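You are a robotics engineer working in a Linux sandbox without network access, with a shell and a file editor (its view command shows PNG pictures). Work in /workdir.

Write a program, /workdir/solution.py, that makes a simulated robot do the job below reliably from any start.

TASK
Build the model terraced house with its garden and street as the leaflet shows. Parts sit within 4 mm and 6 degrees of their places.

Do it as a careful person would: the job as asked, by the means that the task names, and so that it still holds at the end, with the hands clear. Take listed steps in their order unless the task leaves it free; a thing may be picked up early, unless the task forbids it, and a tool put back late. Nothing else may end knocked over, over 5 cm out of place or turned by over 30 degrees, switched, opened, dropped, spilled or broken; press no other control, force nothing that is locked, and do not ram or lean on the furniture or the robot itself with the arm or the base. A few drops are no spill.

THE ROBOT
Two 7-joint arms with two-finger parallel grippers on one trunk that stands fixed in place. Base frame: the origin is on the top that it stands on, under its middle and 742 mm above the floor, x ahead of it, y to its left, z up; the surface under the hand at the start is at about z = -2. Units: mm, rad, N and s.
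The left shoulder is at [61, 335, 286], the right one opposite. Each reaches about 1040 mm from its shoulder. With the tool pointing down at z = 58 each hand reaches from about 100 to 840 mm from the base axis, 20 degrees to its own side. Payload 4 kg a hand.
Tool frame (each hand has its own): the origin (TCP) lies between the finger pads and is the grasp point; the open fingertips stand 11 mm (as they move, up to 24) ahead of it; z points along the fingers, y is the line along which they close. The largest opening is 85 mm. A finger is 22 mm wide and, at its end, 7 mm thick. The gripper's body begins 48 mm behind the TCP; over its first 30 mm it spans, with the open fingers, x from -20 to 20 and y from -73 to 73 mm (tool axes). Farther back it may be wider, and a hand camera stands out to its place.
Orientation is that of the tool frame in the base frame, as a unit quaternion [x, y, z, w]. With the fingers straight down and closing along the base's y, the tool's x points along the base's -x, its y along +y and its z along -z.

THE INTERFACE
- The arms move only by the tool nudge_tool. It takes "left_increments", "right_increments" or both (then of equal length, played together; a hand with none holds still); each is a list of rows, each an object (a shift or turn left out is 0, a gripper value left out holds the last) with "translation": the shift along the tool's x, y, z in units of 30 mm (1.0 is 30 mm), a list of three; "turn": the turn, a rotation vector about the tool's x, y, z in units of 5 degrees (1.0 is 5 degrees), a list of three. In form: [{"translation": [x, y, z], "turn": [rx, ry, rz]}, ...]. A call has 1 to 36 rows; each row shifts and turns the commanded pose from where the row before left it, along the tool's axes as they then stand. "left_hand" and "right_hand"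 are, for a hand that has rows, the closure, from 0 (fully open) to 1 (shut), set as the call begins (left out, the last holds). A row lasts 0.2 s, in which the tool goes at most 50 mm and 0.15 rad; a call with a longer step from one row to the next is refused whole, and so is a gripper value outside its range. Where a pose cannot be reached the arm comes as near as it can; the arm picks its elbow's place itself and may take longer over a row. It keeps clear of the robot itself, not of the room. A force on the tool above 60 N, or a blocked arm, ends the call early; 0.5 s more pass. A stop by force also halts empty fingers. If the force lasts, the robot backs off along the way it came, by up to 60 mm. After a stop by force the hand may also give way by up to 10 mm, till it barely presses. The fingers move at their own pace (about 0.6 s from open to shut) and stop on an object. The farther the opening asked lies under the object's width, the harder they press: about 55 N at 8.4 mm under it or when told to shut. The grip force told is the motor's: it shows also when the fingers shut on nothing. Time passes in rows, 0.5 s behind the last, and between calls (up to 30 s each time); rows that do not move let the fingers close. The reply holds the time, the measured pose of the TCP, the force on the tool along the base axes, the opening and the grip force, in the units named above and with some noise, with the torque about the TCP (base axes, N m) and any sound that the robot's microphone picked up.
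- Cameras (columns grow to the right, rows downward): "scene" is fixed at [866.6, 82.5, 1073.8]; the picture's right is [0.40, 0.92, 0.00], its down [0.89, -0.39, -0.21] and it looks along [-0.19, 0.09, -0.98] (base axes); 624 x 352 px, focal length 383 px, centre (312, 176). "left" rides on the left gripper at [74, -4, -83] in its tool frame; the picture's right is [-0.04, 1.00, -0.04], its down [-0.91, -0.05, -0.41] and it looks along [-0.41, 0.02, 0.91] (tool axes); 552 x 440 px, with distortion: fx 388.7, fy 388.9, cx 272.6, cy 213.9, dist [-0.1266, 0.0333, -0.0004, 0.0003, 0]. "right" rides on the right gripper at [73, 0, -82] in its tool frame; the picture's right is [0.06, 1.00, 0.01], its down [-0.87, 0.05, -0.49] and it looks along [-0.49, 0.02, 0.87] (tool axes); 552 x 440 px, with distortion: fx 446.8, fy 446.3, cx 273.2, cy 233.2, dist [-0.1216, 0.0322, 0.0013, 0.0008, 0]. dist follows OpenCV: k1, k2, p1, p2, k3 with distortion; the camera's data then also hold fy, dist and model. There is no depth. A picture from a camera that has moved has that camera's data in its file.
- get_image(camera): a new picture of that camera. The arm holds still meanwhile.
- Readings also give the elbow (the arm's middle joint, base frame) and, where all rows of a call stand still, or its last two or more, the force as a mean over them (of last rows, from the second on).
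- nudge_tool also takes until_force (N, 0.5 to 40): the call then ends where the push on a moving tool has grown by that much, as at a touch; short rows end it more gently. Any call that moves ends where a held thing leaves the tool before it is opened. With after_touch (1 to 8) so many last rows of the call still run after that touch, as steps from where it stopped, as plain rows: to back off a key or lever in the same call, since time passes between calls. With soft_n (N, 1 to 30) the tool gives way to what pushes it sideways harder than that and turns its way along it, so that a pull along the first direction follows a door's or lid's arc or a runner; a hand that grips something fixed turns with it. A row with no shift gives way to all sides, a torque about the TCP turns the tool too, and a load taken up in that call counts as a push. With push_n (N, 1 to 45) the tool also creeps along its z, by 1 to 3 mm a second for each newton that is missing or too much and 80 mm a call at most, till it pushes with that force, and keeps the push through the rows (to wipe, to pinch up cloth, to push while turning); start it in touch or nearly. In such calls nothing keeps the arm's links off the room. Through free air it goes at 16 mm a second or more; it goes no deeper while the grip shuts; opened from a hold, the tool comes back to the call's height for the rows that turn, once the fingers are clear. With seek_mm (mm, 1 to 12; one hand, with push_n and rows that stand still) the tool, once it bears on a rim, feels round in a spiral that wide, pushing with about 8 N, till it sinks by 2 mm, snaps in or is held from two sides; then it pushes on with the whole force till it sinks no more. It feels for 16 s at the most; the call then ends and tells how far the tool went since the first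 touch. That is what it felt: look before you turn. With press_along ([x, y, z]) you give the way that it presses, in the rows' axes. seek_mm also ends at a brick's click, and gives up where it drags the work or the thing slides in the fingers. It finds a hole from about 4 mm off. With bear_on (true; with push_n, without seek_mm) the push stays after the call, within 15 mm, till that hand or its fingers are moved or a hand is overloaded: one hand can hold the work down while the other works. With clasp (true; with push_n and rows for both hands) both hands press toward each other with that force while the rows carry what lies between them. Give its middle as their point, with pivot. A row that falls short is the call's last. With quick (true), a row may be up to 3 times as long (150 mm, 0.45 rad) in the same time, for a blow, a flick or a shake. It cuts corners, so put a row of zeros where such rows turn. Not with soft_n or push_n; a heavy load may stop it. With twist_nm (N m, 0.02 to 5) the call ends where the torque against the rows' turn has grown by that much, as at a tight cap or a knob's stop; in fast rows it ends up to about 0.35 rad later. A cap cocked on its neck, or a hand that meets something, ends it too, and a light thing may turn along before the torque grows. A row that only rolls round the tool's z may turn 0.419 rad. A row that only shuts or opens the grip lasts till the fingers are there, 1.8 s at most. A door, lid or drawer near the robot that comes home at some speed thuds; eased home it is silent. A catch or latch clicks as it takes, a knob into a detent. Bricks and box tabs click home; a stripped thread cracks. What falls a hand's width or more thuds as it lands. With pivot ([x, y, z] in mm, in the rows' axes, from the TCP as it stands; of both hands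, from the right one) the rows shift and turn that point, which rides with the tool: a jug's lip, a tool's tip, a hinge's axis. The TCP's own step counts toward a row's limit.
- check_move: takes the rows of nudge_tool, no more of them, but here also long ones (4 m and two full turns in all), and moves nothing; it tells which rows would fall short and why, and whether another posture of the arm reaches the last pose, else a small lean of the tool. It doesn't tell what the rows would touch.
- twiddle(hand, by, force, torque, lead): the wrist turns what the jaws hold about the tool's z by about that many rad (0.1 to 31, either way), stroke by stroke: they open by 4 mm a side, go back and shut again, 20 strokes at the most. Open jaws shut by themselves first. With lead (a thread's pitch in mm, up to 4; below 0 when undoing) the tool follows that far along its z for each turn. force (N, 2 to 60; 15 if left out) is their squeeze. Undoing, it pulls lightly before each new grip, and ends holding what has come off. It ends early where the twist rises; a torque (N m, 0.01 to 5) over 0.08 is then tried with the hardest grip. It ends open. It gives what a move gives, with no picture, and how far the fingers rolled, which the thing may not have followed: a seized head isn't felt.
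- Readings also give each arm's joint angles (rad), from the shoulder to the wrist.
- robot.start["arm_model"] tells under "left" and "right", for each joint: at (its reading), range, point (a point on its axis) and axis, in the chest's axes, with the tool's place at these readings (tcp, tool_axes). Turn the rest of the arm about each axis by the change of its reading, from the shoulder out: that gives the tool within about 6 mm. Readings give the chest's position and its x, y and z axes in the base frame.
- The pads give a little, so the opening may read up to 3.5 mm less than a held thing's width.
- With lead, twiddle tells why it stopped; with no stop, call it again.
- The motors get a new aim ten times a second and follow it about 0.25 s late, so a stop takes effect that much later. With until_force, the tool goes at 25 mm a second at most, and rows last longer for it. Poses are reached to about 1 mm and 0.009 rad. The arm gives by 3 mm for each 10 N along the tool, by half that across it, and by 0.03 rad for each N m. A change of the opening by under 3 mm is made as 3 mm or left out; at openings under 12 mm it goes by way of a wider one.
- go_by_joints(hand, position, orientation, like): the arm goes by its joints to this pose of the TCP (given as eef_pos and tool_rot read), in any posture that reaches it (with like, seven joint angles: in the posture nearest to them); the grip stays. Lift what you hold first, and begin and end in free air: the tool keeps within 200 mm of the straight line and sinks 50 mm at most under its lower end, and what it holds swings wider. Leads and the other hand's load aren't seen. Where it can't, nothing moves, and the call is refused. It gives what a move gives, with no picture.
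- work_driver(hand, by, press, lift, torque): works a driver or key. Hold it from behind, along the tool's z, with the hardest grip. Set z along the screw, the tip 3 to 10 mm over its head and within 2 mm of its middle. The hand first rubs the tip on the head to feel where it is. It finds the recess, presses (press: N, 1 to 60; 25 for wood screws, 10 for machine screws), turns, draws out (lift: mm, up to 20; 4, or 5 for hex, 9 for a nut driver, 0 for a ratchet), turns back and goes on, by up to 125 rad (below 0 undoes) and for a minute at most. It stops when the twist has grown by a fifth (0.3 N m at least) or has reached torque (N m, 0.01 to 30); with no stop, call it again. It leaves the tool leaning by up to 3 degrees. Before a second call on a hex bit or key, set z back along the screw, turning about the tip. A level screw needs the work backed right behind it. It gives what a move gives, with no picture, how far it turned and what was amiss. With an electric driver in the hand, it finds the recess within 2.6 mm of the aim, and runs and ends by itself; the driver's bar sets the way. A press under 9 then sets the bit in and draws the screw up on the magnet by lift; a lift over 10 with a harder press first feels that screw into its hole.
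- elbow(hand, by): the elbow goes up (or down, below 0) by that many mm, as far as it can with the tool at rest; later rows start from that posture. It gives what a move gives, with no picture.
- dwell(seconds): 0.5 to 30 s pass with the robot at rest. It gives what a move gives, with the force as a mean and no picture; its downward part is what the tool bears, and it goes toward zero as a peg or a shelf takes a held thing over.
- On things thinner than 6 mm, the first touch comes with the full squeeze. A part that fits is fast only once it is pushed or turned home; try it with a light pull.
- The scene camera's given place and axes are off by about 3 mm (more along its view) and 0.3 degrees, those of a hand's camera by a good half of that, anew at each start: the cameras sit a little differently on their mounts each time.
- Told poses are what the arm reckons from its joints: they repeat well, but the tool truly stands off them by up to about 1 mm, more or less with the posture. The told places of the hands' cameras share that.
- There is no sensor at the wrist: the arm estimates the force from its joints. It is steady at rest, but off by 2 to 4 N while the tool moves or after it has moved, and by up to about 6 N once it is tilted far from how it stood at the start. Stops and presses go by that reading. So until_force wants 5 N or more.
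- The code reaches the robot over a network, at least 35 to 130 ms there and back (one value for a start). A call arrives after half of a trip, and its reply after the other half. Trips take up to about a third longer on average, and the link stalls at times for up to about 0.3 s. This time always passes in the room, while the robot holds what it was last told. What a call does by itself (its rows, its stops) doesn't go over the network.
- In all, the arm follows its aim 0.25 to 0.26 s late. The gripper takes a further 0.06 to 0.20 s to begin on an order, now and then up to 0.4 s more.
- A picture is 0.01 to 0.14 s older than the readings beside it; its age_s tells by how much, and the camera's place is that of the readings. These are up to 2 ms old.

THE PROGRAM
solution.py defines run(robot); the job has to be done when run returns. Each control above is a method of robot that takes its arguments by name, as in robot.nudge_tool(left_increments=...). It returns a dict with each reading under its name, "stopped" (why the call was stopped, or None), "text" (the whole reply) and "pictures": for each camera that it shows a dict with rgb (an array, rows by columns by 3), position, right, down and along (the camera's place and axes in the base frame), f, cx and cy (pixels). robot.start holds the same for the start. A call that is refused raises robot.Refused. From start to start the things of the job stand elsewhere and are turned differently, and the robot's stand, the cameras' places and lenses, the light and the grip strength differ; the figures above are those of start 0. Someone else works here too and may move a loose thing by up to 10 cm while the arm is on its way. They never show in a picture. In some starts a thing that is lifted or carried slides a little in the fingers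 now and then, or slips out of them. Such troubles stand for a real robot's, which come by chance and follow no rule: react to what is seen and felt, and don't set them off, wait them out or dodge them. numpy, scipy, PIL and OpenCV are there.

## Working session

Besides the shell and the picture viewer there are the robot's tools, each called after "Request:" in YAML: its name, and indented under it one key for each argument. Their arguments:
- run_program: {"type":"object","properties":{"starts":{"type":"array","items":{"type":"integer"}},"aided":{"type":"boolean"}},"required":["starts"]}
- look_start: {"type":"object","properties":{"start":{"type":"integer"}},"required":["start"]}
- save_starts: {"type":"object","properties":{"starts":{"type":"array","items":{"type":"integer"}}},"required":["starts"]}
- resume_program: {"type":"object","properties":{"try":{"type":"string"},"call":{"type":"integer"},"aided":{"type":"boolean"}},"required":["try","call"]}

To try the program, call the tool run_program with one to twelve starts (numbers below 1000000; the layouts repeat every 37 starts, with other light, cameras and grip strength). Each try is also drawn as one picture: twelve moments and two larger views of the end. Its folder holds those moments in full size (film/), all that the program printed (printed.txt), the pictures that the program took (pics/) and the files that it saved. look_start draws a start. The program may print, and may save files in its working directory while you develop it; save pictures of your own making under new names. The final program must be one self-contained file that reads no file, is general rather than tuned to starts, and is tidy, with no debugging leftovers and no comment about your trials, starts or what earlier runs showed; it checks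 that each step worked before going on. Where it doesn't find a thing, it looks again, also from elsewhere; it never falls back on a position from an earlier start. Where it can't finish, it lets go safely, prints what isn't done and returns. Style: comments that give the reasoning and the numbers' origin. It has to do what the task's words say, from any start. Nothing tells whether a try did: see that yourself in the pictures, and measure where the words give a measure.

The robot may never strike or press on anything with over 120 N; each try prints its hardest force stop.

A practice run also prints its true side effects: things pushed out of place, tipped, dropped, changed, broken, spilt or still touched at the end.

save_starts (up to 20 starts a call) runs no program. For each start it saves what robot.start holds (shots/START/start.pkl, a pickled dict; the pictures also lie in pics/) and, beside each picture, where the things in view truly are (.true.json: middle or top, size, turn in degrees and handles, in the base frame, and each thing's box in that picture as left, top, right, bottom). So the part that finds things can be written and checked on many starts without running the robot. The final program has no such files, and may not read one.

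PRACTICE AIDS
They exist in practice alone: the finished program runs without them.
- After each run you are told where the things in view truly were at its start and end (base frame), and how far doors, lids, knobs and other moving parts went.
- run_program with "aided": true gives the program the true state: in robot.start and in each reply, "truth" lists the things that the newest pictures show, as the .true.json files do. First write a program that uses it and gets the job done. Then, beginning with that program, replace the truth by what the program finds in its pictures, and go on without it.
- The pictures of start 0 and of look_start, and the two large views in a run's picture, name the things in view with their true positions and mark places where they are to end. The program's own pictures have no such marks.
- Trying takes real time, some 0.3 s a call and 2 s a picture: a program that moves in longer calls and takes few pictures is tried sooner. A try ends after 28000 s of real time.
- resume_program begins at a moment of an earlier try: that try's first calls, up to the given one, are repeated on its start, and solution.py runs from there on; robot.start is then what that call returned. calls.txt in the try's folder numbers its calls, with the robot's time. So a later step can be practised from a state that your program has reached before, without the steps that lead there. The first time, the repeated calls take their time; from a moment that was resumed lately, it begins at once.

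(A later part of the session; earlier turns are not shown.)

```bash
cd /workdir && cat src/09_build.py
```

```text
# ---------------------------------------------------------------------------------------------
# The build
# ---------------------------------------------------------------------------------------------

class Place(NamedTuple):
    """Where a part goes on the plot or the roof, and the top of the grooves or pegs that take it."""
    name: str
    position: tuple
    entry: float
    host: str = "plot"
    heading: float = 0.0


def storey(height, front, back):
    return [*[Place("plain wall", (side * HALF_FRONT, HOUSE_Y, height), POST_TOP, heading=np.pi / 2) for side in (1, -1)],
            Place(front, (0, HOUSE_Y - HALF_SIDE, height), POST_TOP), Place(back, (0, HOUSE_Y + HALF_SIDE, height), POST_TOP)]


# The leaflet's steps 2 to 10. Of step 3 the path comes first, while there is room beside it.
LEAFLET = [
    *storey(0, "door wall", "yard wall"),
    Place("path", (*PATH, 0), SHORT_PEG),
    Place("bay window", (*BAY, 0), LONG_PEG),
    Place("bay roof", (*BAY, 46), LONG_PEG),
    *storey(WALL_HEIGHT, "window wall", "window wall"),
    Place("roof", (0, HOUSE_Y, POST_TOP - PLUG), POST_TOP),
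    Place("stack", (CHIMNEY_X, 0, CHIMNEY_Z), CHIMNEY_PEG, "roof"),
    *[Place("pot", (CHIMNEY_X, side, CHIMNEY_Z + 24), CHIMNEY_PEG, "roof") for side in (-11, 11)],
    *[Place("railing", (*where, 0), SHORT_PEG) for where in RAILINGS],
    Place("tree", (*TREE, 0), SHORT_PEG),
    Place("pillar box", (*PILLAR_BOX, 0), SHORT_PEG),
    Place("lamp", (*LAMP, 0), SHORT_PEG),
]


class Builder(Handler):
    """Fetches the parts and puts them in their places."""

    HOVER, POISE = 18.0, 3.0                             # mm over the pegs or grooves for the first and last look
    IN_PLACE = 0.45                                      # of the usual match; the house's shade lowers it to 0.7
    # Offsets (mm) to try in turn, in rounds with a new side view each. Grooves and holes take a part that is
    # 0.8 mm off. The first figure is along the camera's line of sight, where a measure is least sure.
    NUDGES = ([(0, 0), (0, 0), (1.3, 0), (-1.3, 0)],
              [(0, 0), (0, 1.1), (0, -1.1), (2.6, 0), (-2.6, 0)],
              [(0, 0), (1.3, 1.2), (-1.3, -1.2), (1.3, -1.2), (-1.3, 1.2), (0, 2.2), (0, -2.2)])

    def __init__(self, robot):
        super().__init__(robot)
        self.tried_sights = []                           # in this step; a new attempt prefers others

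    def host(self, place):
        return next(thing for thing in self.things if thing.name == place.host)

    def goal(self, place):
        return self.host(place).pose @ pose(np.array(place.position) * self.scale, place.heading * Z)

    def depth(self, place):
        """How far a part goes down its pegs or grooves."""
        return (place.entry - place.position[2]) * self.scale

    # --- Measuring a part against its place ---

    def watch(self, arm, tools, focus):
        """Brings the other hand's camera to where it sees the load and the focus points from the side, clear of
        this arm at all of these poses."""
        watcher, target, things = self.other(arm), focus.mean(0), self.obstacles()
        postures = arm.follow(arm.joints, tools) or [arm.joints] * len(tools)
        pieces = [piece for tool, joints in zip(tools, postures) for piece in arm.body(tool, joints)]
        part, own_sight, options = pieces[3], unit(target - (tools[0] @ arm.mount)[:3, 3]), []
        points, steps = apply(part.pose, part.shape.points[:120]), rotate(part.pose, part.shape.steps[:120])
        for bearing, rise in itertools.product(np.arange(0, 360, 15) * DEG, np.array([22, 32, 42, 55]) * DEG):
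            out = np.cos(rise) * np.array([np.cos(bearing), np.sin(bearing), np.tan(rise)])
            seen = [in_sight(target + 300 * out, some, part, things + pieces[:3]) for some in (focus, points)]
            # The hand's own camera cannot tell a shift along its line of sight: this one is to see edges that do.
            telling = seen[1] * (unit(np.cross(steps, out)) @ own_sight) ** 2
            poor = -1.5 * seen[0].mean() - 7 * np.sqrt(telling.mean())
            poor += sum(0.7 * (out @ sight > 0.95) for sight in self.tried_sights)
            for distance, roll in itertools.product((210, 260, 320, 390), (0, 1, -1)):
                # The camera hangs upside down, which keeps the wrist high.
                post = watcher.looking(target + distance * out, target, roll * np.cross(out, Z) - Z)
                if watcher.stretch(post) < -15:
                    low = max(self.CEILING - watcher.hand(post, WIDEST).corners[:, 2].min(), 0)
                    options.append((poor + distance / 250 + rise / 2 + 0.15 * abs(roll) + low / 80, out, post))
        for cost, out, post in sorted(options, key=lambda option: option[0]):
            hand = watcher.hand(post)
            if (hand.gap(things, 30) >= 30 and hand.gap(pieces, 50) >= 50 and watcher.strain([post], things) < 0.5
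                    and all(piece.gap(pieces, 50) >= 50 for piece in watcher.body(post, watcher.postures([post])[0]))
                    and self.travel(watcher, post)):
                log("  watch", round(cost, 2), (post @ watcher.mount)[:3, 3] - target)
                self.move(watcher, [watcher.pose])
                self.tried_sights.append(out)
                return
        dump(self, "watch", arm=arm.side, tools=tools, focus=focus)  # DEV
        raise Mishap(f"the other hand cannot get a view of the {part.name}")

    def carry_along(self, host, before):
        """Moves what is built on a host as the host has moved."""
        for part in [part for part, place in self.built.items() if place.host == host.name]:
            was, part.pose = part.pose, host.pose @ inv(before) @ part.pose
            self.carry_along(part, was)

    def align(self, view, host):
        """Shifts a view, by the few mm that the arms' reckonings differ, till it agrees on the host's pose."""
        seen, others = host.at(host.pose), [thing for thing in self.things if thing is not host]
        match = search(seen, [view], others, Play([], host.pose, 2.3, 0), CLOSING_IN, 100)
        view.pose = host.pose @ inv(seen.pose) @ view.pose
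        view.hands[0].pose = view.pose @ inv(view.arm.mount)
        return match

    def both_views(self, arm, host):
        """Views from this hand and the other. The host is put where this hand sees it."""
        own, side, before = self.picture(arm), self.picture(self.other(arm)), host.pose
        match = search(host, [own], self.things, Play([], pose(arm.pose[:3, 3]), (1.8, 1.8, 0), (0, 0, 0.4)), CLOSING_IN, 80)
        self.carry_along(host, before)
        hidden = 0.6 * (self.part.name == "roof")        # it fills this hand's picture, and shades the plot
        if match + self.align(side, host) < BOARD_FOUND * (1 - hidden):
            raise Mishap(f"the {host.name} is not where it was")
        return own, side

    def look_at_house(self):
        """Returns views from all round above the plot, and finds the plot again if it has been moved."""
        plot, before = self.plot, self.plot.pose
        views = self.look_round(plot.middle, 200)
        match = search(plot, views, self.things, Play([], plot.pose, (2, 2, 0.4), (0, 0, 0.5)), CLOSING_IN)
        log("  house", views[0].n, round(match, 2), (plot.pose - before)[:3, 3])
        if match < BOARD_FOUND:
            moved = self.find_large("plot", views, before[:3, 3] + plot.shape.low * Z, (130, 130), 6)
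            moved.pose = raised(squared(moved.pose), before[2, 3] - moved.pose[2, 3])
            if search(moved, views, [], Play([], moved.pose, (2, 2, 0), (0, 0, 0.5)), CLOSING_IN) > match:
                plot.pose = moved.pose
        self.carry_along(plot, before)
        return views

    def measure(self, arm, host, focus):
        """Finds how the load sits in the fingers and where its place is. Both are taken from the same two
        pictures, so that the cameras' and the arms' own errors cancel."""
        part, spot, pinch = arm.load, pose(focus.mean(0)), backed(arm.pose, 8 - fingertip(arm.width))
        part.pose, gripped = arm.pose @ arm.hold, arm.pose @ arm.grip
        was, first = gripped, host.pose  # DEV
        views = own, side = self.both_views(arm, host)
        # Flat pads let a part slide and pivot between them; only a round one can also tilt toward either.
        wobble, guesses, before = 0.7 * (part.name in ROUND), [], host.pose
        # Mostly a part sits as it was gripped. It is taken to have slid, downward or outward, only where that
        # matches clearly better.
        slides = [(mm * way, 1.6, handicap) for mm, handicap in ((4.5, 0.88), (11, 0.8)) for way in (-Z, arm.pose[:3, 2])]
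        for slide, spread, handicap in [(0 * Z, 0.7, 1.0), *slides]:
            guess = part.at(pose(slide) @ gripped)
            play = Play([part], pinch, (spread, 0.25, spread), (wobble, spread, wobble))
            search(guess, views, self.obstacles(), play, CLOSING_IN, 100)
            guesses.append((handicap * sum(likelihood(guess, [view], self.obstacles()) for view in views), guess, play))
        _, guess, play = max(guesses, key=lambda guess: guess[0])
        part.pose = guess.pose
        # The models' sizes are good to a quarter of a millimetre, which is too coarse to tell distances by.
        fit([part, host], views, [play, Play([part], part.pose, 0, 0, 0.25 / part.shape.radius),
                                  Play([host], spot, (1.5, 1.5, 0.4), (0, 0, 0.5)),
                                  Play([own], pinch, 0.2, 0.03), Play([side], spot, 1.0, 0.1)],
            self.things, (3, 2, 2, 1.5, 1.5), focus)
        part.pose = squared(part.pose)
        log("  measure", own.n, "part", (part.pose - was)[:3, 3], turn_between(was, part.pose) / DEG, "host", (host.pose - first)[:3, 3], round(turn_between(first, host.pose)[2] / DEG, 2), "side", apply(side.pose @ inv(side.arm.pose @ side.arm.mount), spot[:3, 3]) - spot[:3, 3], "g", np.array([g[0] for g in guesses]), "m", np.array([likelihood(t, [v], self.things) for t in (part, host) for v in views]))
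        arm.hold = inv(arm.pose) @ part.pose
        self.carry_along(host, before)
        snap(self, views, [part, host])  # DEV

    def confirm(self, place, part, views, least=IN_PLACE):
        """Books a part as built if the views show it in its place, and says whether they do."""
        trial = part.at(self.goal(place))
        search(trial, views, self.obstacles(part), Play([], pose(trial.middle), 0.8, 0.3), (SOFT, SOFT, SHARP), 60)
        log("  in place", part.name, views[0].n, round(self.judge(trial, views, part), 2), (trial.pose - self.goal(place))[:3, 3])
        snap(self, views, [part], trial.pose)  # DEV
        self.built.pop(part, None)
        if self.judge(trial, views, part) > least:
            self.built[part], part.pose = place, self.goal(place)
        return part in self.built

    # --- One step of the leaflet ---

    def seat(self, arm, place, stance, nudges):
        """Carries the load to its place, lines it up, and lowers it; where it bears too early, it tries again
        with each of the nudges to the side. Says whether the part went home."""
        part, host, depth = arm.load, self.host(place), self.depth(place)
        way_round = min(symmetries(part.name),
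                        key=lambda way: length(turn_between(self.goal(place) @ way, stance.tool @ stance.hold)))

        def target(height=0.0):
            return raised(self.goal(place) @ way_round, height)

        def tool(height):
            return target(height) @ inv(arm.hold)

        foot = part.shape.corners[part.shape.corners[:, 2] < 0.1]
        focus = np.vstack([apply(target(depth + gap), foot[::1 + len(foot) // 8]) for gap in (0.5, 4)])
        self.go(arm, tool(depth + self.HOVER))
        self.watch(arm, [tool(depth + 4), tool(depth + self.HOVER), tool(0)], focus)
        self.measure(arm, host, focus)
        # A part that has slid, or was gripped off its mark, brings the hand nearer to the house than planned.
        if any(arm.hand(tool(height)).gap(self.obstacles(), 0) < -0.5 for height in np.linspace(3, depth + self.POISE, 6)):
            raise Mishap(f"the {part.name} sits so in the fingers that the hand has no room")
        ahead = unit((focus.mean(0) - apply(arm.pose, CAMERA)) * (1, 1, 0))
        for forward, aside in nudges:
            for _ in range(3):                           # till two measurings in a row agree
                poised = tool(depth + self.POISE)
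                self.move(arm, line(arm.pose, poised, 5) + [poised], until_force=8)
                self.measure(arm, host, focus)
                if near(poised @ arm.hold, target(depth + self.POISE), 1.2, 1 + 40 / part.shape.radius):
                    break
            self.settle(arm, pose(forward * ahead + aside * np.cross(Z, ahead)) @ tool(depth + self.POISE))
            log("  off", (arm.pose @ arm.hold - target(depth + self.POISE))[:3, 3], turn_between(target(), arm.pose @ arm.hold) / DEG)
            short, before = self.lower(arm, target()), depth - 2
            while 3 < short < before - 2:                # it has gone in, and merely rubs
                short, before = self.lower(arm, target()), short
            if 1.5 - self.OVERSHOOT < short < 3.3:
                return True
            self.move(arm, line(arm.pose, raised(arm.pose, depth + 8 - short), 5))
        return False

    def parts_for(self, place):
        """The parts to choose from. One that has fallen onto the plot is in the way and has to go first; of a
        heap, the top one should."""
        if not any(part.name == place.name for part in self.loose()):
            self.find_again()
        parts = sorted((part for part in self.loose() if part.name == place.name), key=lambda part: -part.corners[:, 2].max())
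        if not parts:
            any(self.make_room(lost) for lost in self.lost if lost.name == place.name)    # it may lie under something
            raise Mishap(f"no {place.name} is to be found")
        return [part for part in parts if self.past_rim(part.middle, self.plot) < 0] or parts

    def fetch(self, place):
        """Picks up the handiest part for a place. Returns the arm and its stance at the place."""
        for _ in range(5):
            parts = self.parts_for(place)
            placing = self.access(parts[0], self.goal(place), self.depth(place) + self.HOVER)
            ideal = best_grip(self.arms, placing)
            if not ideal:
                self.make_room(placing.part)
                raise Mishap(f"no hand gets at the place of the {place.name}")
            plans = {part: best_grip(self.arms, placing, self.access(part, part.pose, self.LIFT), least=ideal.cost + 3.5)
                     for part in parts}
            self.part = part = min(parts, key=lambda part: plans[part].cost if plans[part] else np.inf)
            if not self.review(plans[part].arm if plans[part] else self.nearer_arm(part.middle), part):
                self.clear_away()
            elif plans[part]:
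                _, arm, (down, up) = plans[part]
                log(" plan", arm.side, part.middle, "w", round(up.width), "tip", apply(inv(up.hold), fingertip(up.width) * Z), "cost", round(up.cost, 2), round(down.cost, 2), "z", down.tool[:3, 2])
                self.take(arm, part, up)
                return arm, down
            else:
                passed = place.name.endswith("wall") and self.hand_over(part, placing)
                if passed:
                    return passed
                if not (self.restage(part, placing, ideal.cost + 3) or self.unblock(part)):
                    raise Mishap(f"no hand can bring the {place.name} to its place")
                self.clear_away()
        raise Mishap(f"the {place.name} does not stay put")

    def attempt(self, place):
        """Fetches a part, seats it, lets it go and makes sure that it stays."""
        arm, stance = self.fetch(place)
        if not any(self.seat(arm, place, stance, nudges) for nudges in self.NUDGES):
            raise Mishap(f"the {place.name} does not go in")
        self.let_go(arm, stance.opening)
        if not self.confirm(place, self.part, self.both_views(arm, self.host(place))):
            raise Mishap(f"the {place.name} is not to be seen in its place")
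        self.clear_away()

    def recover(self, place):
        """Takes stock after a mishap: finds again the plot, the part that it befell and whatever that has upset."""
        if self.part in self.loose():                    # it is not in mid-air, wherever it left the fingers
            self.part.pose = raised(self.part.pose, (self.on_ground(self.part.corners) - self.part.corners)[:, 2].max())
        self.clear_away()
        views = self.look_at_house()
        if self.part in self.loose() and self.part.name == place.name and self.past_rim(self.part.middle, self.plot) < 0:
            self.confirm(place, self.part, views)
        self.empty_hands()
        if self.part in self.loose():
            self.review(self.nearer_arm(self.part.middle), self.part, lost=True)
            self.clear_away()

    def step(self, place, strayed=None):
        """Puts a part in its place, beginning afresh after each mishap. `strayed` is one that was there before."""
        self.part, self.failed_grips, self.tried_sights, self.closer, trouble = strayed, [], [], 0.0, None
        for _ in range(12):
            self.last_grip = None
            try:
                if trouble or strayed:
                    self.recover(place)
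                log("==", place.name)
                dump(self, "step")  # DEV
                if self.part not in self.built:
                    self.attempt(place)
                return
            except (Mishap, self.robot.Refused) as mishap:
                log("MISHAP", mishap)
                trouble = mishap
                if self.last_grip is not None:
                    self.failed_grips.append(self.last_grip)
        raise Unfinished(trouble)

    def inspect(self):
        """Looks the house over, and puts back what has come off its pegs."""
        views = self.look_at_house()
        for part, place in list(self.built.items()):
            # Each part has been seen in its place from close by. Now it need only beat bare pegs, which match by 0.1.
            if max(self.share_shown(part, view) for view in views) > 0.6 and not self.confirm(place, part, views, 0.17):
                self.step(place, part)

    def build(self):
        try:
            self.survey()
            for place in LEAFLET:
                if place in self.built.values(): continue  # DEV
                self.step(place)
            self.inspect()
        except (Unfinished, self.robot.Refused) as trouble:
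            left = ", ".join(place.name for place in LEAFLET if place not in self.built.values())
            print(f"Not finished: {trouble}. Not in place: {left}.")
            with contextlib.suppress(Mishap, self.robot.Refused):
                self.empty_hands()
        else:
            print("The house is built.")


def run(robot):
    Builder(robot).build()
```

```bash
cd /workdir && cat src/07_grips.py src/08_handling.py
```

```text
# ---------------------------------------------------------------------------------------------
# Choosing grips
# ---------------------------------------------------------------------------------------------

def wall_pinches(half):
    return [(Y, box(half, 2, (0, WALL_HEIGHT))), (Z, box(half, 2, (0, WALL_HEIGHT)))]


# Where a part can be pinched: the line along which the fingers close, and the block between them.
PINCHES = {
    **{name: wall_pinches(66.4) for name in LONG_WALLS},
    "plain wall": wall_pinches(46.4),
    "roof": [(Y, box(18, 3, (49.5, 62.5)))],
    "bay window": [(X, box(24, (0, 12), (0, 46))), (Y, box(15, 12, (0, 46)))],
    "bay roof": [(X, box(26, (0, 5), (0, 11))), (Y, box(17, (-14, 12), (0, 11)))],
    "path": [(axis, box(13, 21, (0, 10))) for axis in (X, Y)],
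    "stack": [(axis, box(11, 20, (0, 24))) for axis in (X, Y)],
    "railing": [(axis, box(34, 6, (0, 12.7))) for axis in (X, Y)],
    "pot": [(Y, box(3, 7.3, (0, 19))), (Z, box(6, 6, (0, 19)))],
    "pillar box": [(Y, box(3, 10.2, (24, 40)))],
    "tree": [(Y, box(4, 14.7, (31, 49)))],
    "lamp": [(Y, box(4, 7.3, (0, 13))), (Y, box(2.5, 2.8, (20, 60))), (Y, box(2, 8.3, (66, 80)))],
}


def deepest(tool, low, high):
    """For each axis, how far along the tool's z the fingertips may go to stay a millimetre within a box."""
    along = tool[:3, 2]
    room = np.where(along > 0, high - tool[:3, 3], tool[:3, 3] - low) - 1.1 - PAD_HALF_WIDTH * np.abs(tool[:3, 0])
    return np.where(np.abs(along) > 0.4, room / np.maximum(np.abs(along), 0.4), np.inf)


def askew(wall, tool, poor):
    """Kin of a grip on a wall's top edge and foot, for a wall that has fallen awkwardly: friction holds it even
    if the pads are askew to it by some 20 degrees, or reach only part way down the edges."""
    for skew, shallower in itertools.product(np.arange(-20, 21, 5) * DEG, (0, 1, 2.2)):
        sunk = np.sign(tool[1, 2]) * (wall.middle[2] * abs(np.sin(skew)) - shallower) * Y
        yield (pose(wall.middle, skew * X) @ pose(sunk - wall.middle) @ tool,
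               (wall.high - wall.low) @ (0, abs(np.sin(skew)), np.cos(skew)), poor + 4 * abs(skew) + 0.6 * shallower ** 2)


@lru_cache(maxsize=None)
def grips(name, scale):
    """All grips on a part: the tool's poses in the part's frame, the openings and how poor each is."""
    found, shape = [], model(name, scale)
    shares = np.array([0.15, 0.3] if name in ROUND else [0.15, 0.3, 0.5, 0.7, 0.85, 0.95])
    for axis, block in PINCHES[name]:
        low, high = block.min(0) * scale, block.max(0) * scale
        width, counts = (high - low) @ axis, np.where(axis, 1, np.ceil(high - low)).astype(int)
        face = low + (high - low) * (np.indices(counts).reshape(3, -1).T + 0.5) / counts    # a point a square mm
        angles = [0] if name in ROUND and axis[2] else np.arange(0, 360, 5) * DEG
        for angle, share in itertools.product(angles, np.r_[0, shares, -shares]):
            along = rotate(pose(turn=angle * axis), Y if axis[2] else -Z)
            axes = frame((low + high) / 2, np.cross(axis, along), axis, along)
            across, _, deep = apply(inv(axes), face).T
            aside = (across.max() + PAD_HALF_WIDTH - 3) * share
            axes, under = axes @ pose(aside * X), np.abs(across - aside) < PAD_HALF_WIDTH
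            first, last = deep[under].min() - 0.5, deep[under].max() + 0.5
            # The tips stop short of the face that the part would rest on; leaning, of either such face.
            floor, either = deepest(axes, low, high)[np.abs(along).argmax()], deepest(axes, shape.low, shape.high).min()
            for tip in {*np.minimum(floor, first + np.array([20, 15, 11])), *np.minimum((last, either), first + 20)}:
                touched = face[under & (deep < tip)]
                if len(touched) >= min(len(face) / 4, 50 - 22 * axis[2]):
                    lever = length((touched.mean(0) - shape.middle)[:2])
                    poor = 60 / len(touched) + (lever / 30) ** 2 + abs(aside) / 200 + 0.12 * (tip > floor - 1)
                    tool = axes @ pose((tip - fingertip(width)) * Z)
                    found.append((tool, width, poor))
                    if name.endswith("wall") and axis[2] and round(angle / DEG) % 15 == 0 and abs(along[1]) > 0.7:
                        found += askew(shape, tool, poor)
    found += [(tool @ pose(turn=np.pi * Z), width, poor) for tool, width, poor in found if name in ONE_WAY]
    return tuple(np.array(column) for column in zip(*found))


def symmetries(name):
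    return poses(np.zeros(3), np.outer(np.arange(0, 2 * np.pi - 0.01, period(name) or 20 * DEG), Z))


def backed(tool, distance):
    return tool @ pose(-distance * Z)


class Stance(NamedTuple):
    """One way to hold a part: the tool's pose, the part's pose in it, and the opening for the approach."""
    cost: float
    tool: np.ndarray = None
    hold: np.ndarray = None
    width: float = 0.0
    opening: float = 0.0


class Access:
    """The ways in which a hand can come to a part at one pose, hold it and lift it by `rise`. The fingertips
    may reach `under` mm below it, and the hand may pass `closer` mm nearer to things than it usually does."""

    def __init__(self, part, scale, others, rise, under, closer):
        self.part, self.rise, self.closer, self.floor = part, rise, closer, part.corners[:, 2].min() - under
        self.others = [other for other in others if length(other.middle - part.middle) < other.shape.radius + 450]
        self.grips, self.widths, self.poorness = grips(part.name, scale)
        self.tools = part.pose @ symmetries(part.name) @ self.grips[:, None]
        self.rough, self.crowding, self.strain = map(lru_cache(None), (self.rough, self.crowding, self.strain))

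    def shun(self, tools):
        """Makes grips the poorer, the more their attitude is like that of these; the later ones count more."""
        for count, tool in enumerate(tools, 1):
            unlike = ((self.grips - tool)[:, :3, :3] ** 2).sum((1, 2))
            self.poorness = self.poorness + 0.5 * count * np.exp(-unlike / (0.05 * count))
        return self

    def rough(self, arm):
        """For each grip and each way round, the cost of leaning, stretching and reaching to the other arm's side."""
        lean = np.arccos(np.clip(-self.tools[..., 2, 2], -1, 1)) / DEG
        stretch = np.maximum(arm.stretch(backed(self.tools, 50)), arm.stretch(raised(self.tools, self.rise)))
        across = np.maximum(-self.tools[..., 1, 3] * np.sign(arm.shoulder[1]), 0)
        slopes, widths = np.abs(self.tools[..., 2, :3]), self.widths[:, None]
        tips = (self.tools[..., 2, 3] - PAD_HALF_WIDTH * slopes[..., 0] - (widths / 2 + 7) * slopes[..., 1]
                - fingertip(widths) * slopes[..., 2])
        steady = slopes[..., 1] < (0.2 if self.part.name in ROUND else 1)    # on a round part the pads close level
        return np.where((lean < 62) & (stretch < -3) & (tips > self.floor) & steady,
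                        (lean / 50) ** 2 + (np.maximum(stretch + 40, 0) / 60) ** 2 + (across / 300) ** 4, np.inf)

    def crowding(self, grip, way):
        """The cost of what crowds the hand as it comes and goes, and the opening to come with."""
        tool, width, best = self.tools[grip, way], self.widths[grip], (np.inf, 0.0)
        shut = Thing("hand", hand_shape(round(width + 1)), tool)
        if shut.gap(self.others, 1) < 0.7 - self.closer or shut.gap([self.part], 0) < -0.3:
            return best
        lifted = 7.0
        for height in np.linspace(5, self.rise, int(self.rise / 12) + 1) if self.rise else ():
            lifted = shut.at(raised(tool, height)).gap(self.others, lifted)
        for spare in (16, 8) if lifted > 1.5 - self.closer else ():
            opening, gap = min(width + spare, WIDEST), lifted
            for distance in (5, 15, 30, 45):
                gap = Thing("hand", hand_shape(round(opening)), backed(tool, distance)).gap(self.others, gap)
            if gap > 1.5 - self.closer:
                best = min(best, (((7 - gap) / 4) ** 2 + (16 - spare) / 50, opening))
        return (best[0] + self.hidden(tool), best[1]) if best[1] else best

    def hidden(self, tool):
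        """The share of the part that other things hide from the hand's camera."""
        spots = apply(self.part.pose, self.part.shape.spots[:40])
        alone, among = (in_sight(apply(tool, CAMERA), spots, self.part, others).sum() for others in ([], self.others))
        return 1 - among / max(alone, 1)

    def strain(self, arm, grip, way):
        tool = self.tools[grip, way]
        return arm.strain([backed(tool, 50), raised(tool, self.rise), tool], self.others)

    def stance(self, arm, grip, limit=np.inf):
        """The best way round for this arm and grip, if it costs under the limit."""
        best, rough = Stance(limit), self.rough(arm)[grip]
        for way in np.argsort(rough):
            if rough[way] >= best.cost - 0.03:
                break
            crowding, opening = self.crowding(grip, way)
            if rough[way] + crowding < best.cost:
                cost = rough[way] + crowding + self.strain(arm, grip, way)
                if cost < best.cost:
                    best = Stance(cost, self.tools[grip, way], inv(self.grips[grip]), self.widths[grip], opening)
        return best if best.cost < limit else Stance(np.inf)


class Plan(NamedTuple):
    cost: float
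    arm: Arm
    stances: list


def best_grip(arms, *accesses, least=np.inf):
    """The arm, and its stances with one grip, that serve all these accesses best; or None."""
    poorness, best = accesses[0].poorness, None
    bounds = np.array([poorness + sum(access.rough(arm).min(1) for access in accesses) for arm in arms])
    for tried, (side, grip) in enumerate(zip(*np.unravel_index(np.argsort(bounds, axis=None), bounds.shape))):
        if bounds[side, grip] >= least - min(0.1 + 0.01 * tried, 0.4):    # good enough
            break
        cost, stances = poorness[grip], []
        for access in accesses:
            stances.append(access.stance(arms[side], grip, least - cost))
            cost += stances[-1].cost
            if cost >= least:
                break
        else:
            best, least = Plan(cost, arms[side], stances), cost
    return best


# ---------------------------------------------------------------------------------------------
# Picking parts up and putting them down
# ---------------------------------------------------------------------------------------------

class Handler(Table):
    """Gets a part into a hand, however it lies, with a grip that will do for its place."""

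    LIFT = 30.0                                          # mm straight up, which clears the mat's fittings
    OVERSHOOT = 9.0                                      # mm past its target that a load is lowered, feeling for it

    def __init__(self, robot):
        super().__init__(robot)
        self.part = self.last_grip = None                # the part being worked on, and the grip chosen for it
        self.failed_grips = []                           # in this step; a new attempt prefers others
        self.closer = 0.0                                # mm of clearance given up to get at a part that is hemmed in

    def access(self, part, where, rise, also=(), under=0.0):
        if part.at(where).fallen:                        # it may lie on the mat's bars, or be held in the air
            under = 17 if rise else np.inf
        return Access(part.at(where), self.scale, [*self.obstacles(part), *also], rise, under,
                      self.closer if where is part.pose else 0.0).shun(self.failed_grips)

    def sight(self, arm, part, stance, standoff, play):
        """Brings the open hand close to a part, and makes sure of the part's pose from there, within the play.
        Returns the tool's pose for the grip."""
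        self.set_width(arm, min(stance.opening + 25, WIDEST))      # wider at first, to see past the fingers
        self.go(arm, backed(stance.tool, standoff))
        self.move(arm, [arm.pose])
        view, others, expected = self.picture(arm), self.obstacles(part), stance.tool @ stance.hold
        seen = part.at(expected)
        play.members = [seen]
        search(seen, [view], others, play, (BROAD, SOFT, SOFT), 80)
        fit([seen], [view], [play], others, (4, 3, 2))
        match = likelihood(seen, [view], others) / usual_match(part.name)
        # A part that has been nudged along its edges still matches fairly well where it was, but better elsewhere.
        rival = part.at(expected)
        nudged = search(rival, [view], others, Play([], pose(rival.middle), (4, 4, 0), (0, 0, 2)), (BROAD, SOFT, SOFT), 200)
        nudged = nudged / usual_match(part.name) > match + 0.15 and not near(rival.pose, seen.pose, 3, 12)
        log("  hover", view.n, round(match, 2), "NUDGED" * int(nudged), seen.middle - part.at(expected).middle, turn_between(expected, seen.pose) / DEG)
        snap(self, [view], [part], seen.pose)  # DEV
        if match < 0.45 or nudged or not near(seen.pose, expected, 3.5 * play.spread[0], 12):
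            raise Mishap(f"the {part.name} is not where it was")
        part.pose = seen.pose
        self.set_width(arm, stance.opening)
        return seen.pose @ inv(stance.hold)

    def grip(self, arm, part, stance, tool):
        """Brings the fingers gently round a part, and shuts them on it."""
        way_in = line(arm.pose, backed(tool, 25), 5) + line(backed(tool, 25), tool, 4)
        self.move(arm, way_in + [tool], until_force=8)
        if near(arm.pose, tool, 2.5, 2):
            tips = arm.hand(tool, stance.width).corners
            clear = (tips - self.on_ground(tips))[:, 2].min()
            if clear < 2:
                # A flat part leaves no height to spare, so the ground is felt for. The tips swing down as they shut.
                swing = arm.hand(tool).corners[:, 2].min() - tips[:, 2].min()
                if self.move(arm, line(arm.pose, raised(arm.pose, -clear - swing - 4), 1.3), until_force=6):
                    log("  ground", round(arm.pose[2, 3] - (tool[2, 3] - clear - swing), 2))
                    tool = raised(tool, arm.pose[2, 3] + swing + 0.5 - tool[2, 3])
                self.move(arm, [raised(arm.pose, tool[2, 3] - arm.pose[2, 3] + extra) for extra in (2.5, 1.3, 0, 0)])
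            # This gives the full squeeze; fingers that miss the part stop before they drag anything along.
            self.set_width(arm, stance.width - 10)
            log("  shut", arm.width, round(stance.width, 1), (arm.pose - tool)[:3, 3])
            # The opening may read up to 3.5 mm less than the width held.
            if max(stance.width - 3.5, 1.5) < arm.width < stance.width + 2:
                arm.load, arm.source, arm.grip, arm.hold = part, part.pose, stance.hold, stance.hold
                return
            self.set_width(arm, stance.opening)
        self.move(arm, line(arm.pose, backed(arm.pose, 45), 10))
        raise Mishap(f"the fingers did not get a proper hold of the {part.name}")

    def take(self, arm, part, stance):
        """Grips a part that stands or lies free, and lifts it clear of the ground."""
        self.part, self.last_grip = part, inv(stance.hold)
        inside = fingertip(stance.opening) - apply(stance.hold, part.shape.corners)[:, 2].min()
        tool = self.sight(arm, part, stance, min(inside, 45) + 20, Play([], pose(part.middle), (1.3, 1.3, 0), (0, 0, 1)))
        self.grip(arm, part, stance, tool)
        unstuck = raised(arm.pose, 6)
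        self.move(arm, line(arm.pose, unstuck, 2) + line(unstuck, raised(arm.pose, self.LIFT), 6))

    def let_go(self, arm, opening):
        """Opens the fingers and draws them off the part."""
        part = arm.unload()
        self.set_width(arm, opening)
        self.move(arm, line(arm.pose, backed(arm.pose, 45), 10))
        return part

    def lower(self, arm, target):
        """Lowers the load straight down till it bears: slowly at first, and again where it is due to.
        Returns how far above the target it then is."""
        start, goal = arm.pose, target @ inv(arm.hold)
        drop = start[2, 3] - goal[2, 3]
        depths = [0.0]
        while depths[-1] < drop + self.OVERSHOOT:
            depths.append(depths[-1] + (3.5 if 7 < depths[-1] < drop - 12 else 1.2))
        before = arm.force  # DEV
        for first in range(1, len(depths), 12):          # each call steers back onto the line
            stretch = [raised(start, -depth) for depth in depths[first:first + 12]]
            # A touch just as a call ends shows only in the height.
            if self.move(arm, stretch, until_force=6) or arm.pose[2, 3] > stretch[-1][2, 3] + 1.5:
                break
        log("  lower", round(drop, 1), "left", round(arm.pose[2, 3] - goal[2, 3], 1), arm.force - before, (arm.pose - start)[:2, 3])
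        return arm.pose[2, 3] - goal[2, 3]

    def stages(self, part, attitude, shunned=0):
        """Poses for a part in this attitude, at various headings, on free spots of the mat: within easy reach,
        and away from a point to be shunned."""
        span = 2 * np.pi if part.at(attitude).fallen else period(part.name) or 0.1
        ways = poses(np.zeros(3), np.outer(np.arange(0, span, np.pi / 4), Z)) @ spun(part.shape, attitude, 0, 1)
        ways = sorted(pose(-self.plot.pose[:3, 3]) @ self.plot.pose @ ways, key=lambda way: round(way[0, 2], 1))
        spots = apply(self.mat.pose, lattice(*(self.mat.shape.high[:2] - 45), 20))
        taken = np.vstack([apply(other.pose, other.shape.cage[::3]) for other in self.obstacles(part)])
        taken, spots = KDTree(taken[taken[:, 2] > self.mat.pose[2, 3] + 3, :2]), spots[self.past_rim(spots, self.plot) > 0]
        stages = poses(spots, np.zeros(3))[:, None] @ ways
        outline = stages[..., None, :2, :] @ np.insert(part.shape.cage[::8], 3, 1, axis=1)[..., None]
        room = taken.query(outline[..., 0])[0].min(-1)
        stretch = np.min([length(spots - arm.shoulder) for arm in self.arms], axis=0)
        cost = stretch / 4 + length(spots - self.plot.middle) / 8 - 1.5 * np.minimum(room.max(1), 70)
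        cost[(room.max(1) < 15) | (length(spots - shunned) < 130)] = np.inf
        for _ in range(6):
            best = cost.argmin()
            if np.isfinite(cost[best]):
                yield from (stage for stage in stages[best, room[best] >= 15] if self.free(part.at(stage), part))
            cost[length(spots - spots[best]) < 60] = np.inf

    def put_aside(self, arm):
        """Stands or lays the load on a free spot or, failing that, puts it back where it was."""
        part, opening = arm.load, min(arm.width + 10, WIDEST)
        stages = [*self.stages(part, np.eye(4)), *(self.stages(part, arm.source) if part.at(arm.source).fallen else ())]
        for spot in [stage @ way for stage in stages for way in symmetries(part.name)] + [arm.source]:
            tool = spot @ inv(arm.hold)
            if arm.hand(raised(tool, 3), opening).gap(self.obstacles(), 1) >= 1 and self.travel(arm, raised(tool, 20)):
                self.lower(arm, spot)
                self.let_go(arm, opening)
                return
        raise Mishap(f"there is no room to put the {arm.load.name} down")

    def empty_hands(self):
        """Puts down whatever is held, and takes the arms to rest."""
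        for arm in self.arms:
            self.clear_away()
            if arm.load:
                self.put_aside(arm)
        self.clear_away()

    def shift(self, part, stage, plan):
        """Moves a loose part to another spot."""
        _, arm, (up, down) = plan
        log(" shift", part.name, stage[:3, 3], stage[:3, 2], arm.side)
        self.take(arm, part, up)
        self.go(arm, raised(down.tool, 20))
        self.lower(arm, down.tool @ down.hold)
        self.let_go(arm, down.opening).pose = stage

    def restage(self, part, placing, least):
        """Sets a part on a free spot, so turned that one grip takes it from there to its place. A fallen part is
        left lying if that will do, since it might fall again. Says whether there is such a spot."""
        picking, standing = self.access(part, part.pose, self.LIFT), list(self.stages(part, np.eye(4)))
        options = [(stage, 0, [placing]) for stage in standing]
        if part.fallen:
            lying = list(self.stages(part, part.pose))
            # To stand a narrow part up the fingers have to reach past its foot, so it is let go 4 mm above the mat.
            upright = [self.access(part, raised(stage, 4), self.LIFT, under=4) for stage in standing[:8]]
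            options = [(stage, 0, [placing]) for stage in lying] + options + [(stage, 4, [placing]) for stage in standing]
            # Failing that, it is laid where it can be stood up next, or at least somewhere else.
            options += [(stage, 0, upright) for stage in lying]
            options += [(stage, 0, []) for stage in lying if not near(stage, part.pose, 100, 360)]
        for stage, height, onward in options if best_grip(self.arms, picking) else ():
            staging = self.access(part, raised(stage, height), self.LIFT, under=height)
            if not onward or any(best_grip(self.arms, access, staging, least=least) for access in onward):
                plan = best_grip(self.arms, picking, staging)
                if plan:
                    self.shift(part, stage, plan)
                    return True
        return False

    def make_room(self, part):
        """Stands the nearest loose thing that crowds a part on a free spot. Says whether there is such a thing."""
        for other in sorted(self.loose(), key=lambda other: other.gap([part], 50)):
            if other is not part and other.gap([part], 50) < 50:
                picking = self.access(other, other.pose, self.LIFT)
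                for stage in self.stages(other, other.pose if other.fallen else np.eye(4), part.middle):
                    plan = best_grip(self.arms, picking, self.access(other, stage, self.LIFT))
                    if plan:
                        self.shift(other, stage, plan)
                        return True
        return False

    def unblock(self, part):
        """For a part that no hand can take: moves a neighbour away, if that is of use, and says whether it did.
        Otherwise the hand gives up some clearance; it comes in gently, and its model errs on the large side."""
        alone = self.access(part, part.pose, self.LIFT)
        alone.others = [other for other in alone.others if other not in self.loose()]
        if best_grip(self.arms, alone) and self.make_room(part):
            return True
        self.closer = min(self.closer + 0.8, 2.4)
        return False

    def second_grip(self, part, placing, giver, give):
        """The other arm's plan for taking a part that is held in this stance, and for placing it; or None."""
        hand, where = giver.hand(give.tool, give.opening), give.tool @ give.hold
        # The two arms' reckonings differ by up to 4 mm.
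        either = [hand.at(pose(error * where[:3, 0]) @ hand.pose) for error in (-5, 5)]
        return best_grip([self.other(giver)], placing, self.access(part, where, 0, either))

    def hand_over(self, part, placing):
        """Picks a lying part up with one hand, and passes it to the other. Returns that arm and its stance at
        the place, or None where the part has no room for two hands."""
        picking, options = self.access(part, part.pose, self.LIFT), []
        for (taker, giver), aside in itertools.product((self.arms, self.arms[::-1]), (0, -9, 9)):
            # They meet high between the arms, with the part's top toward the taker and its upper side toward the giver.
            toward = [np.sign(arm.shoulder[1]) * Y + Z for arm in (taker, giver)]
            turn = Rotation.align_vectors(toward, [Z, part.pose[2, :3] + 0.01 * Y], [1, 0.001])[0].as_rotvec()
            meeting = pose((520, 0, 300), turn) @ pose(-part.shape.middle)
            kept_free = Shape([(box(19, 25, (0, 150)) + part.shape.middle + aside * X, "black")])
            giving = best_grip([giver], picking, self.access(part, meeting, 0, [Thing("hand", kept_free, meeting)]))
            taking = giving and self.second_grip(part, placing, giver, giving.stances[1])
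            options += [(giving, taking)] * bool(taking)
        if not options:
            return None
        giving, taking = min(options, key=lambda plans: plans[0].cost + plans[1].cost)
        (_, giver, (up, give)), taker = giving, taking.arm
        log(" handover", giver.side, round(giving.cost, 2), round(taking.cost, 2), inv(up.hold)[:3, 3], inv(taking.stances[1].hold)[:3, 3])
        self.take(giver, part, up)
        self.park(taker)
        self.go(giver, give.tool)
        # Held by its edges, a wall may have drooped by 10 degrees or slid by 10 mm: the second grip is chosen anew.
        view, seen = self.picture(giver), part.at(giver.pose @ giver.hold)
        for share in (1, 1, 0.3):
            play = Play([], backed(giver.pose, -fingertip(giver.width)), np.multiply(share, (3, 0.3, 1)), 3 * share)
            match = search(seen, [view], self.obstacles(), play, CLOSING_IN, 1500)
        log("  held", view.n, round(match, 2), (seen.middle - part.at(giver.pose @ giver.hold).middle) @ giver.pose[:3, :3], turn_between(giver.pose @ giver.hold, seen.pose) @ giver.pose[:3, :3] / DEG)
        giver.hold = inv(giver.pose) @ seen.pose
        taking = self.second_grip(part, placing, giver, give._replace(tool=giver.pose, hold=giver.hold))
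        if not taking:
            raise Mishap(f"the {part.name} sits so in one hand that the other has no room")
        down, take = taking.stances
        play = Play([], pose(seen.middle - take.tool[:3, 3]) @ take.tool, (2.5, 2.5, 0.5), (3, 1, 1))
        self.grip(taker, part, take, self.sight(taker, part, take, 70, play))
        self.let_go(giver, give.opening)
        self.move(taker, line(taker.pose, backed(taker.pose, 50), 15))
        self.park(giver)
        return taker, down
```

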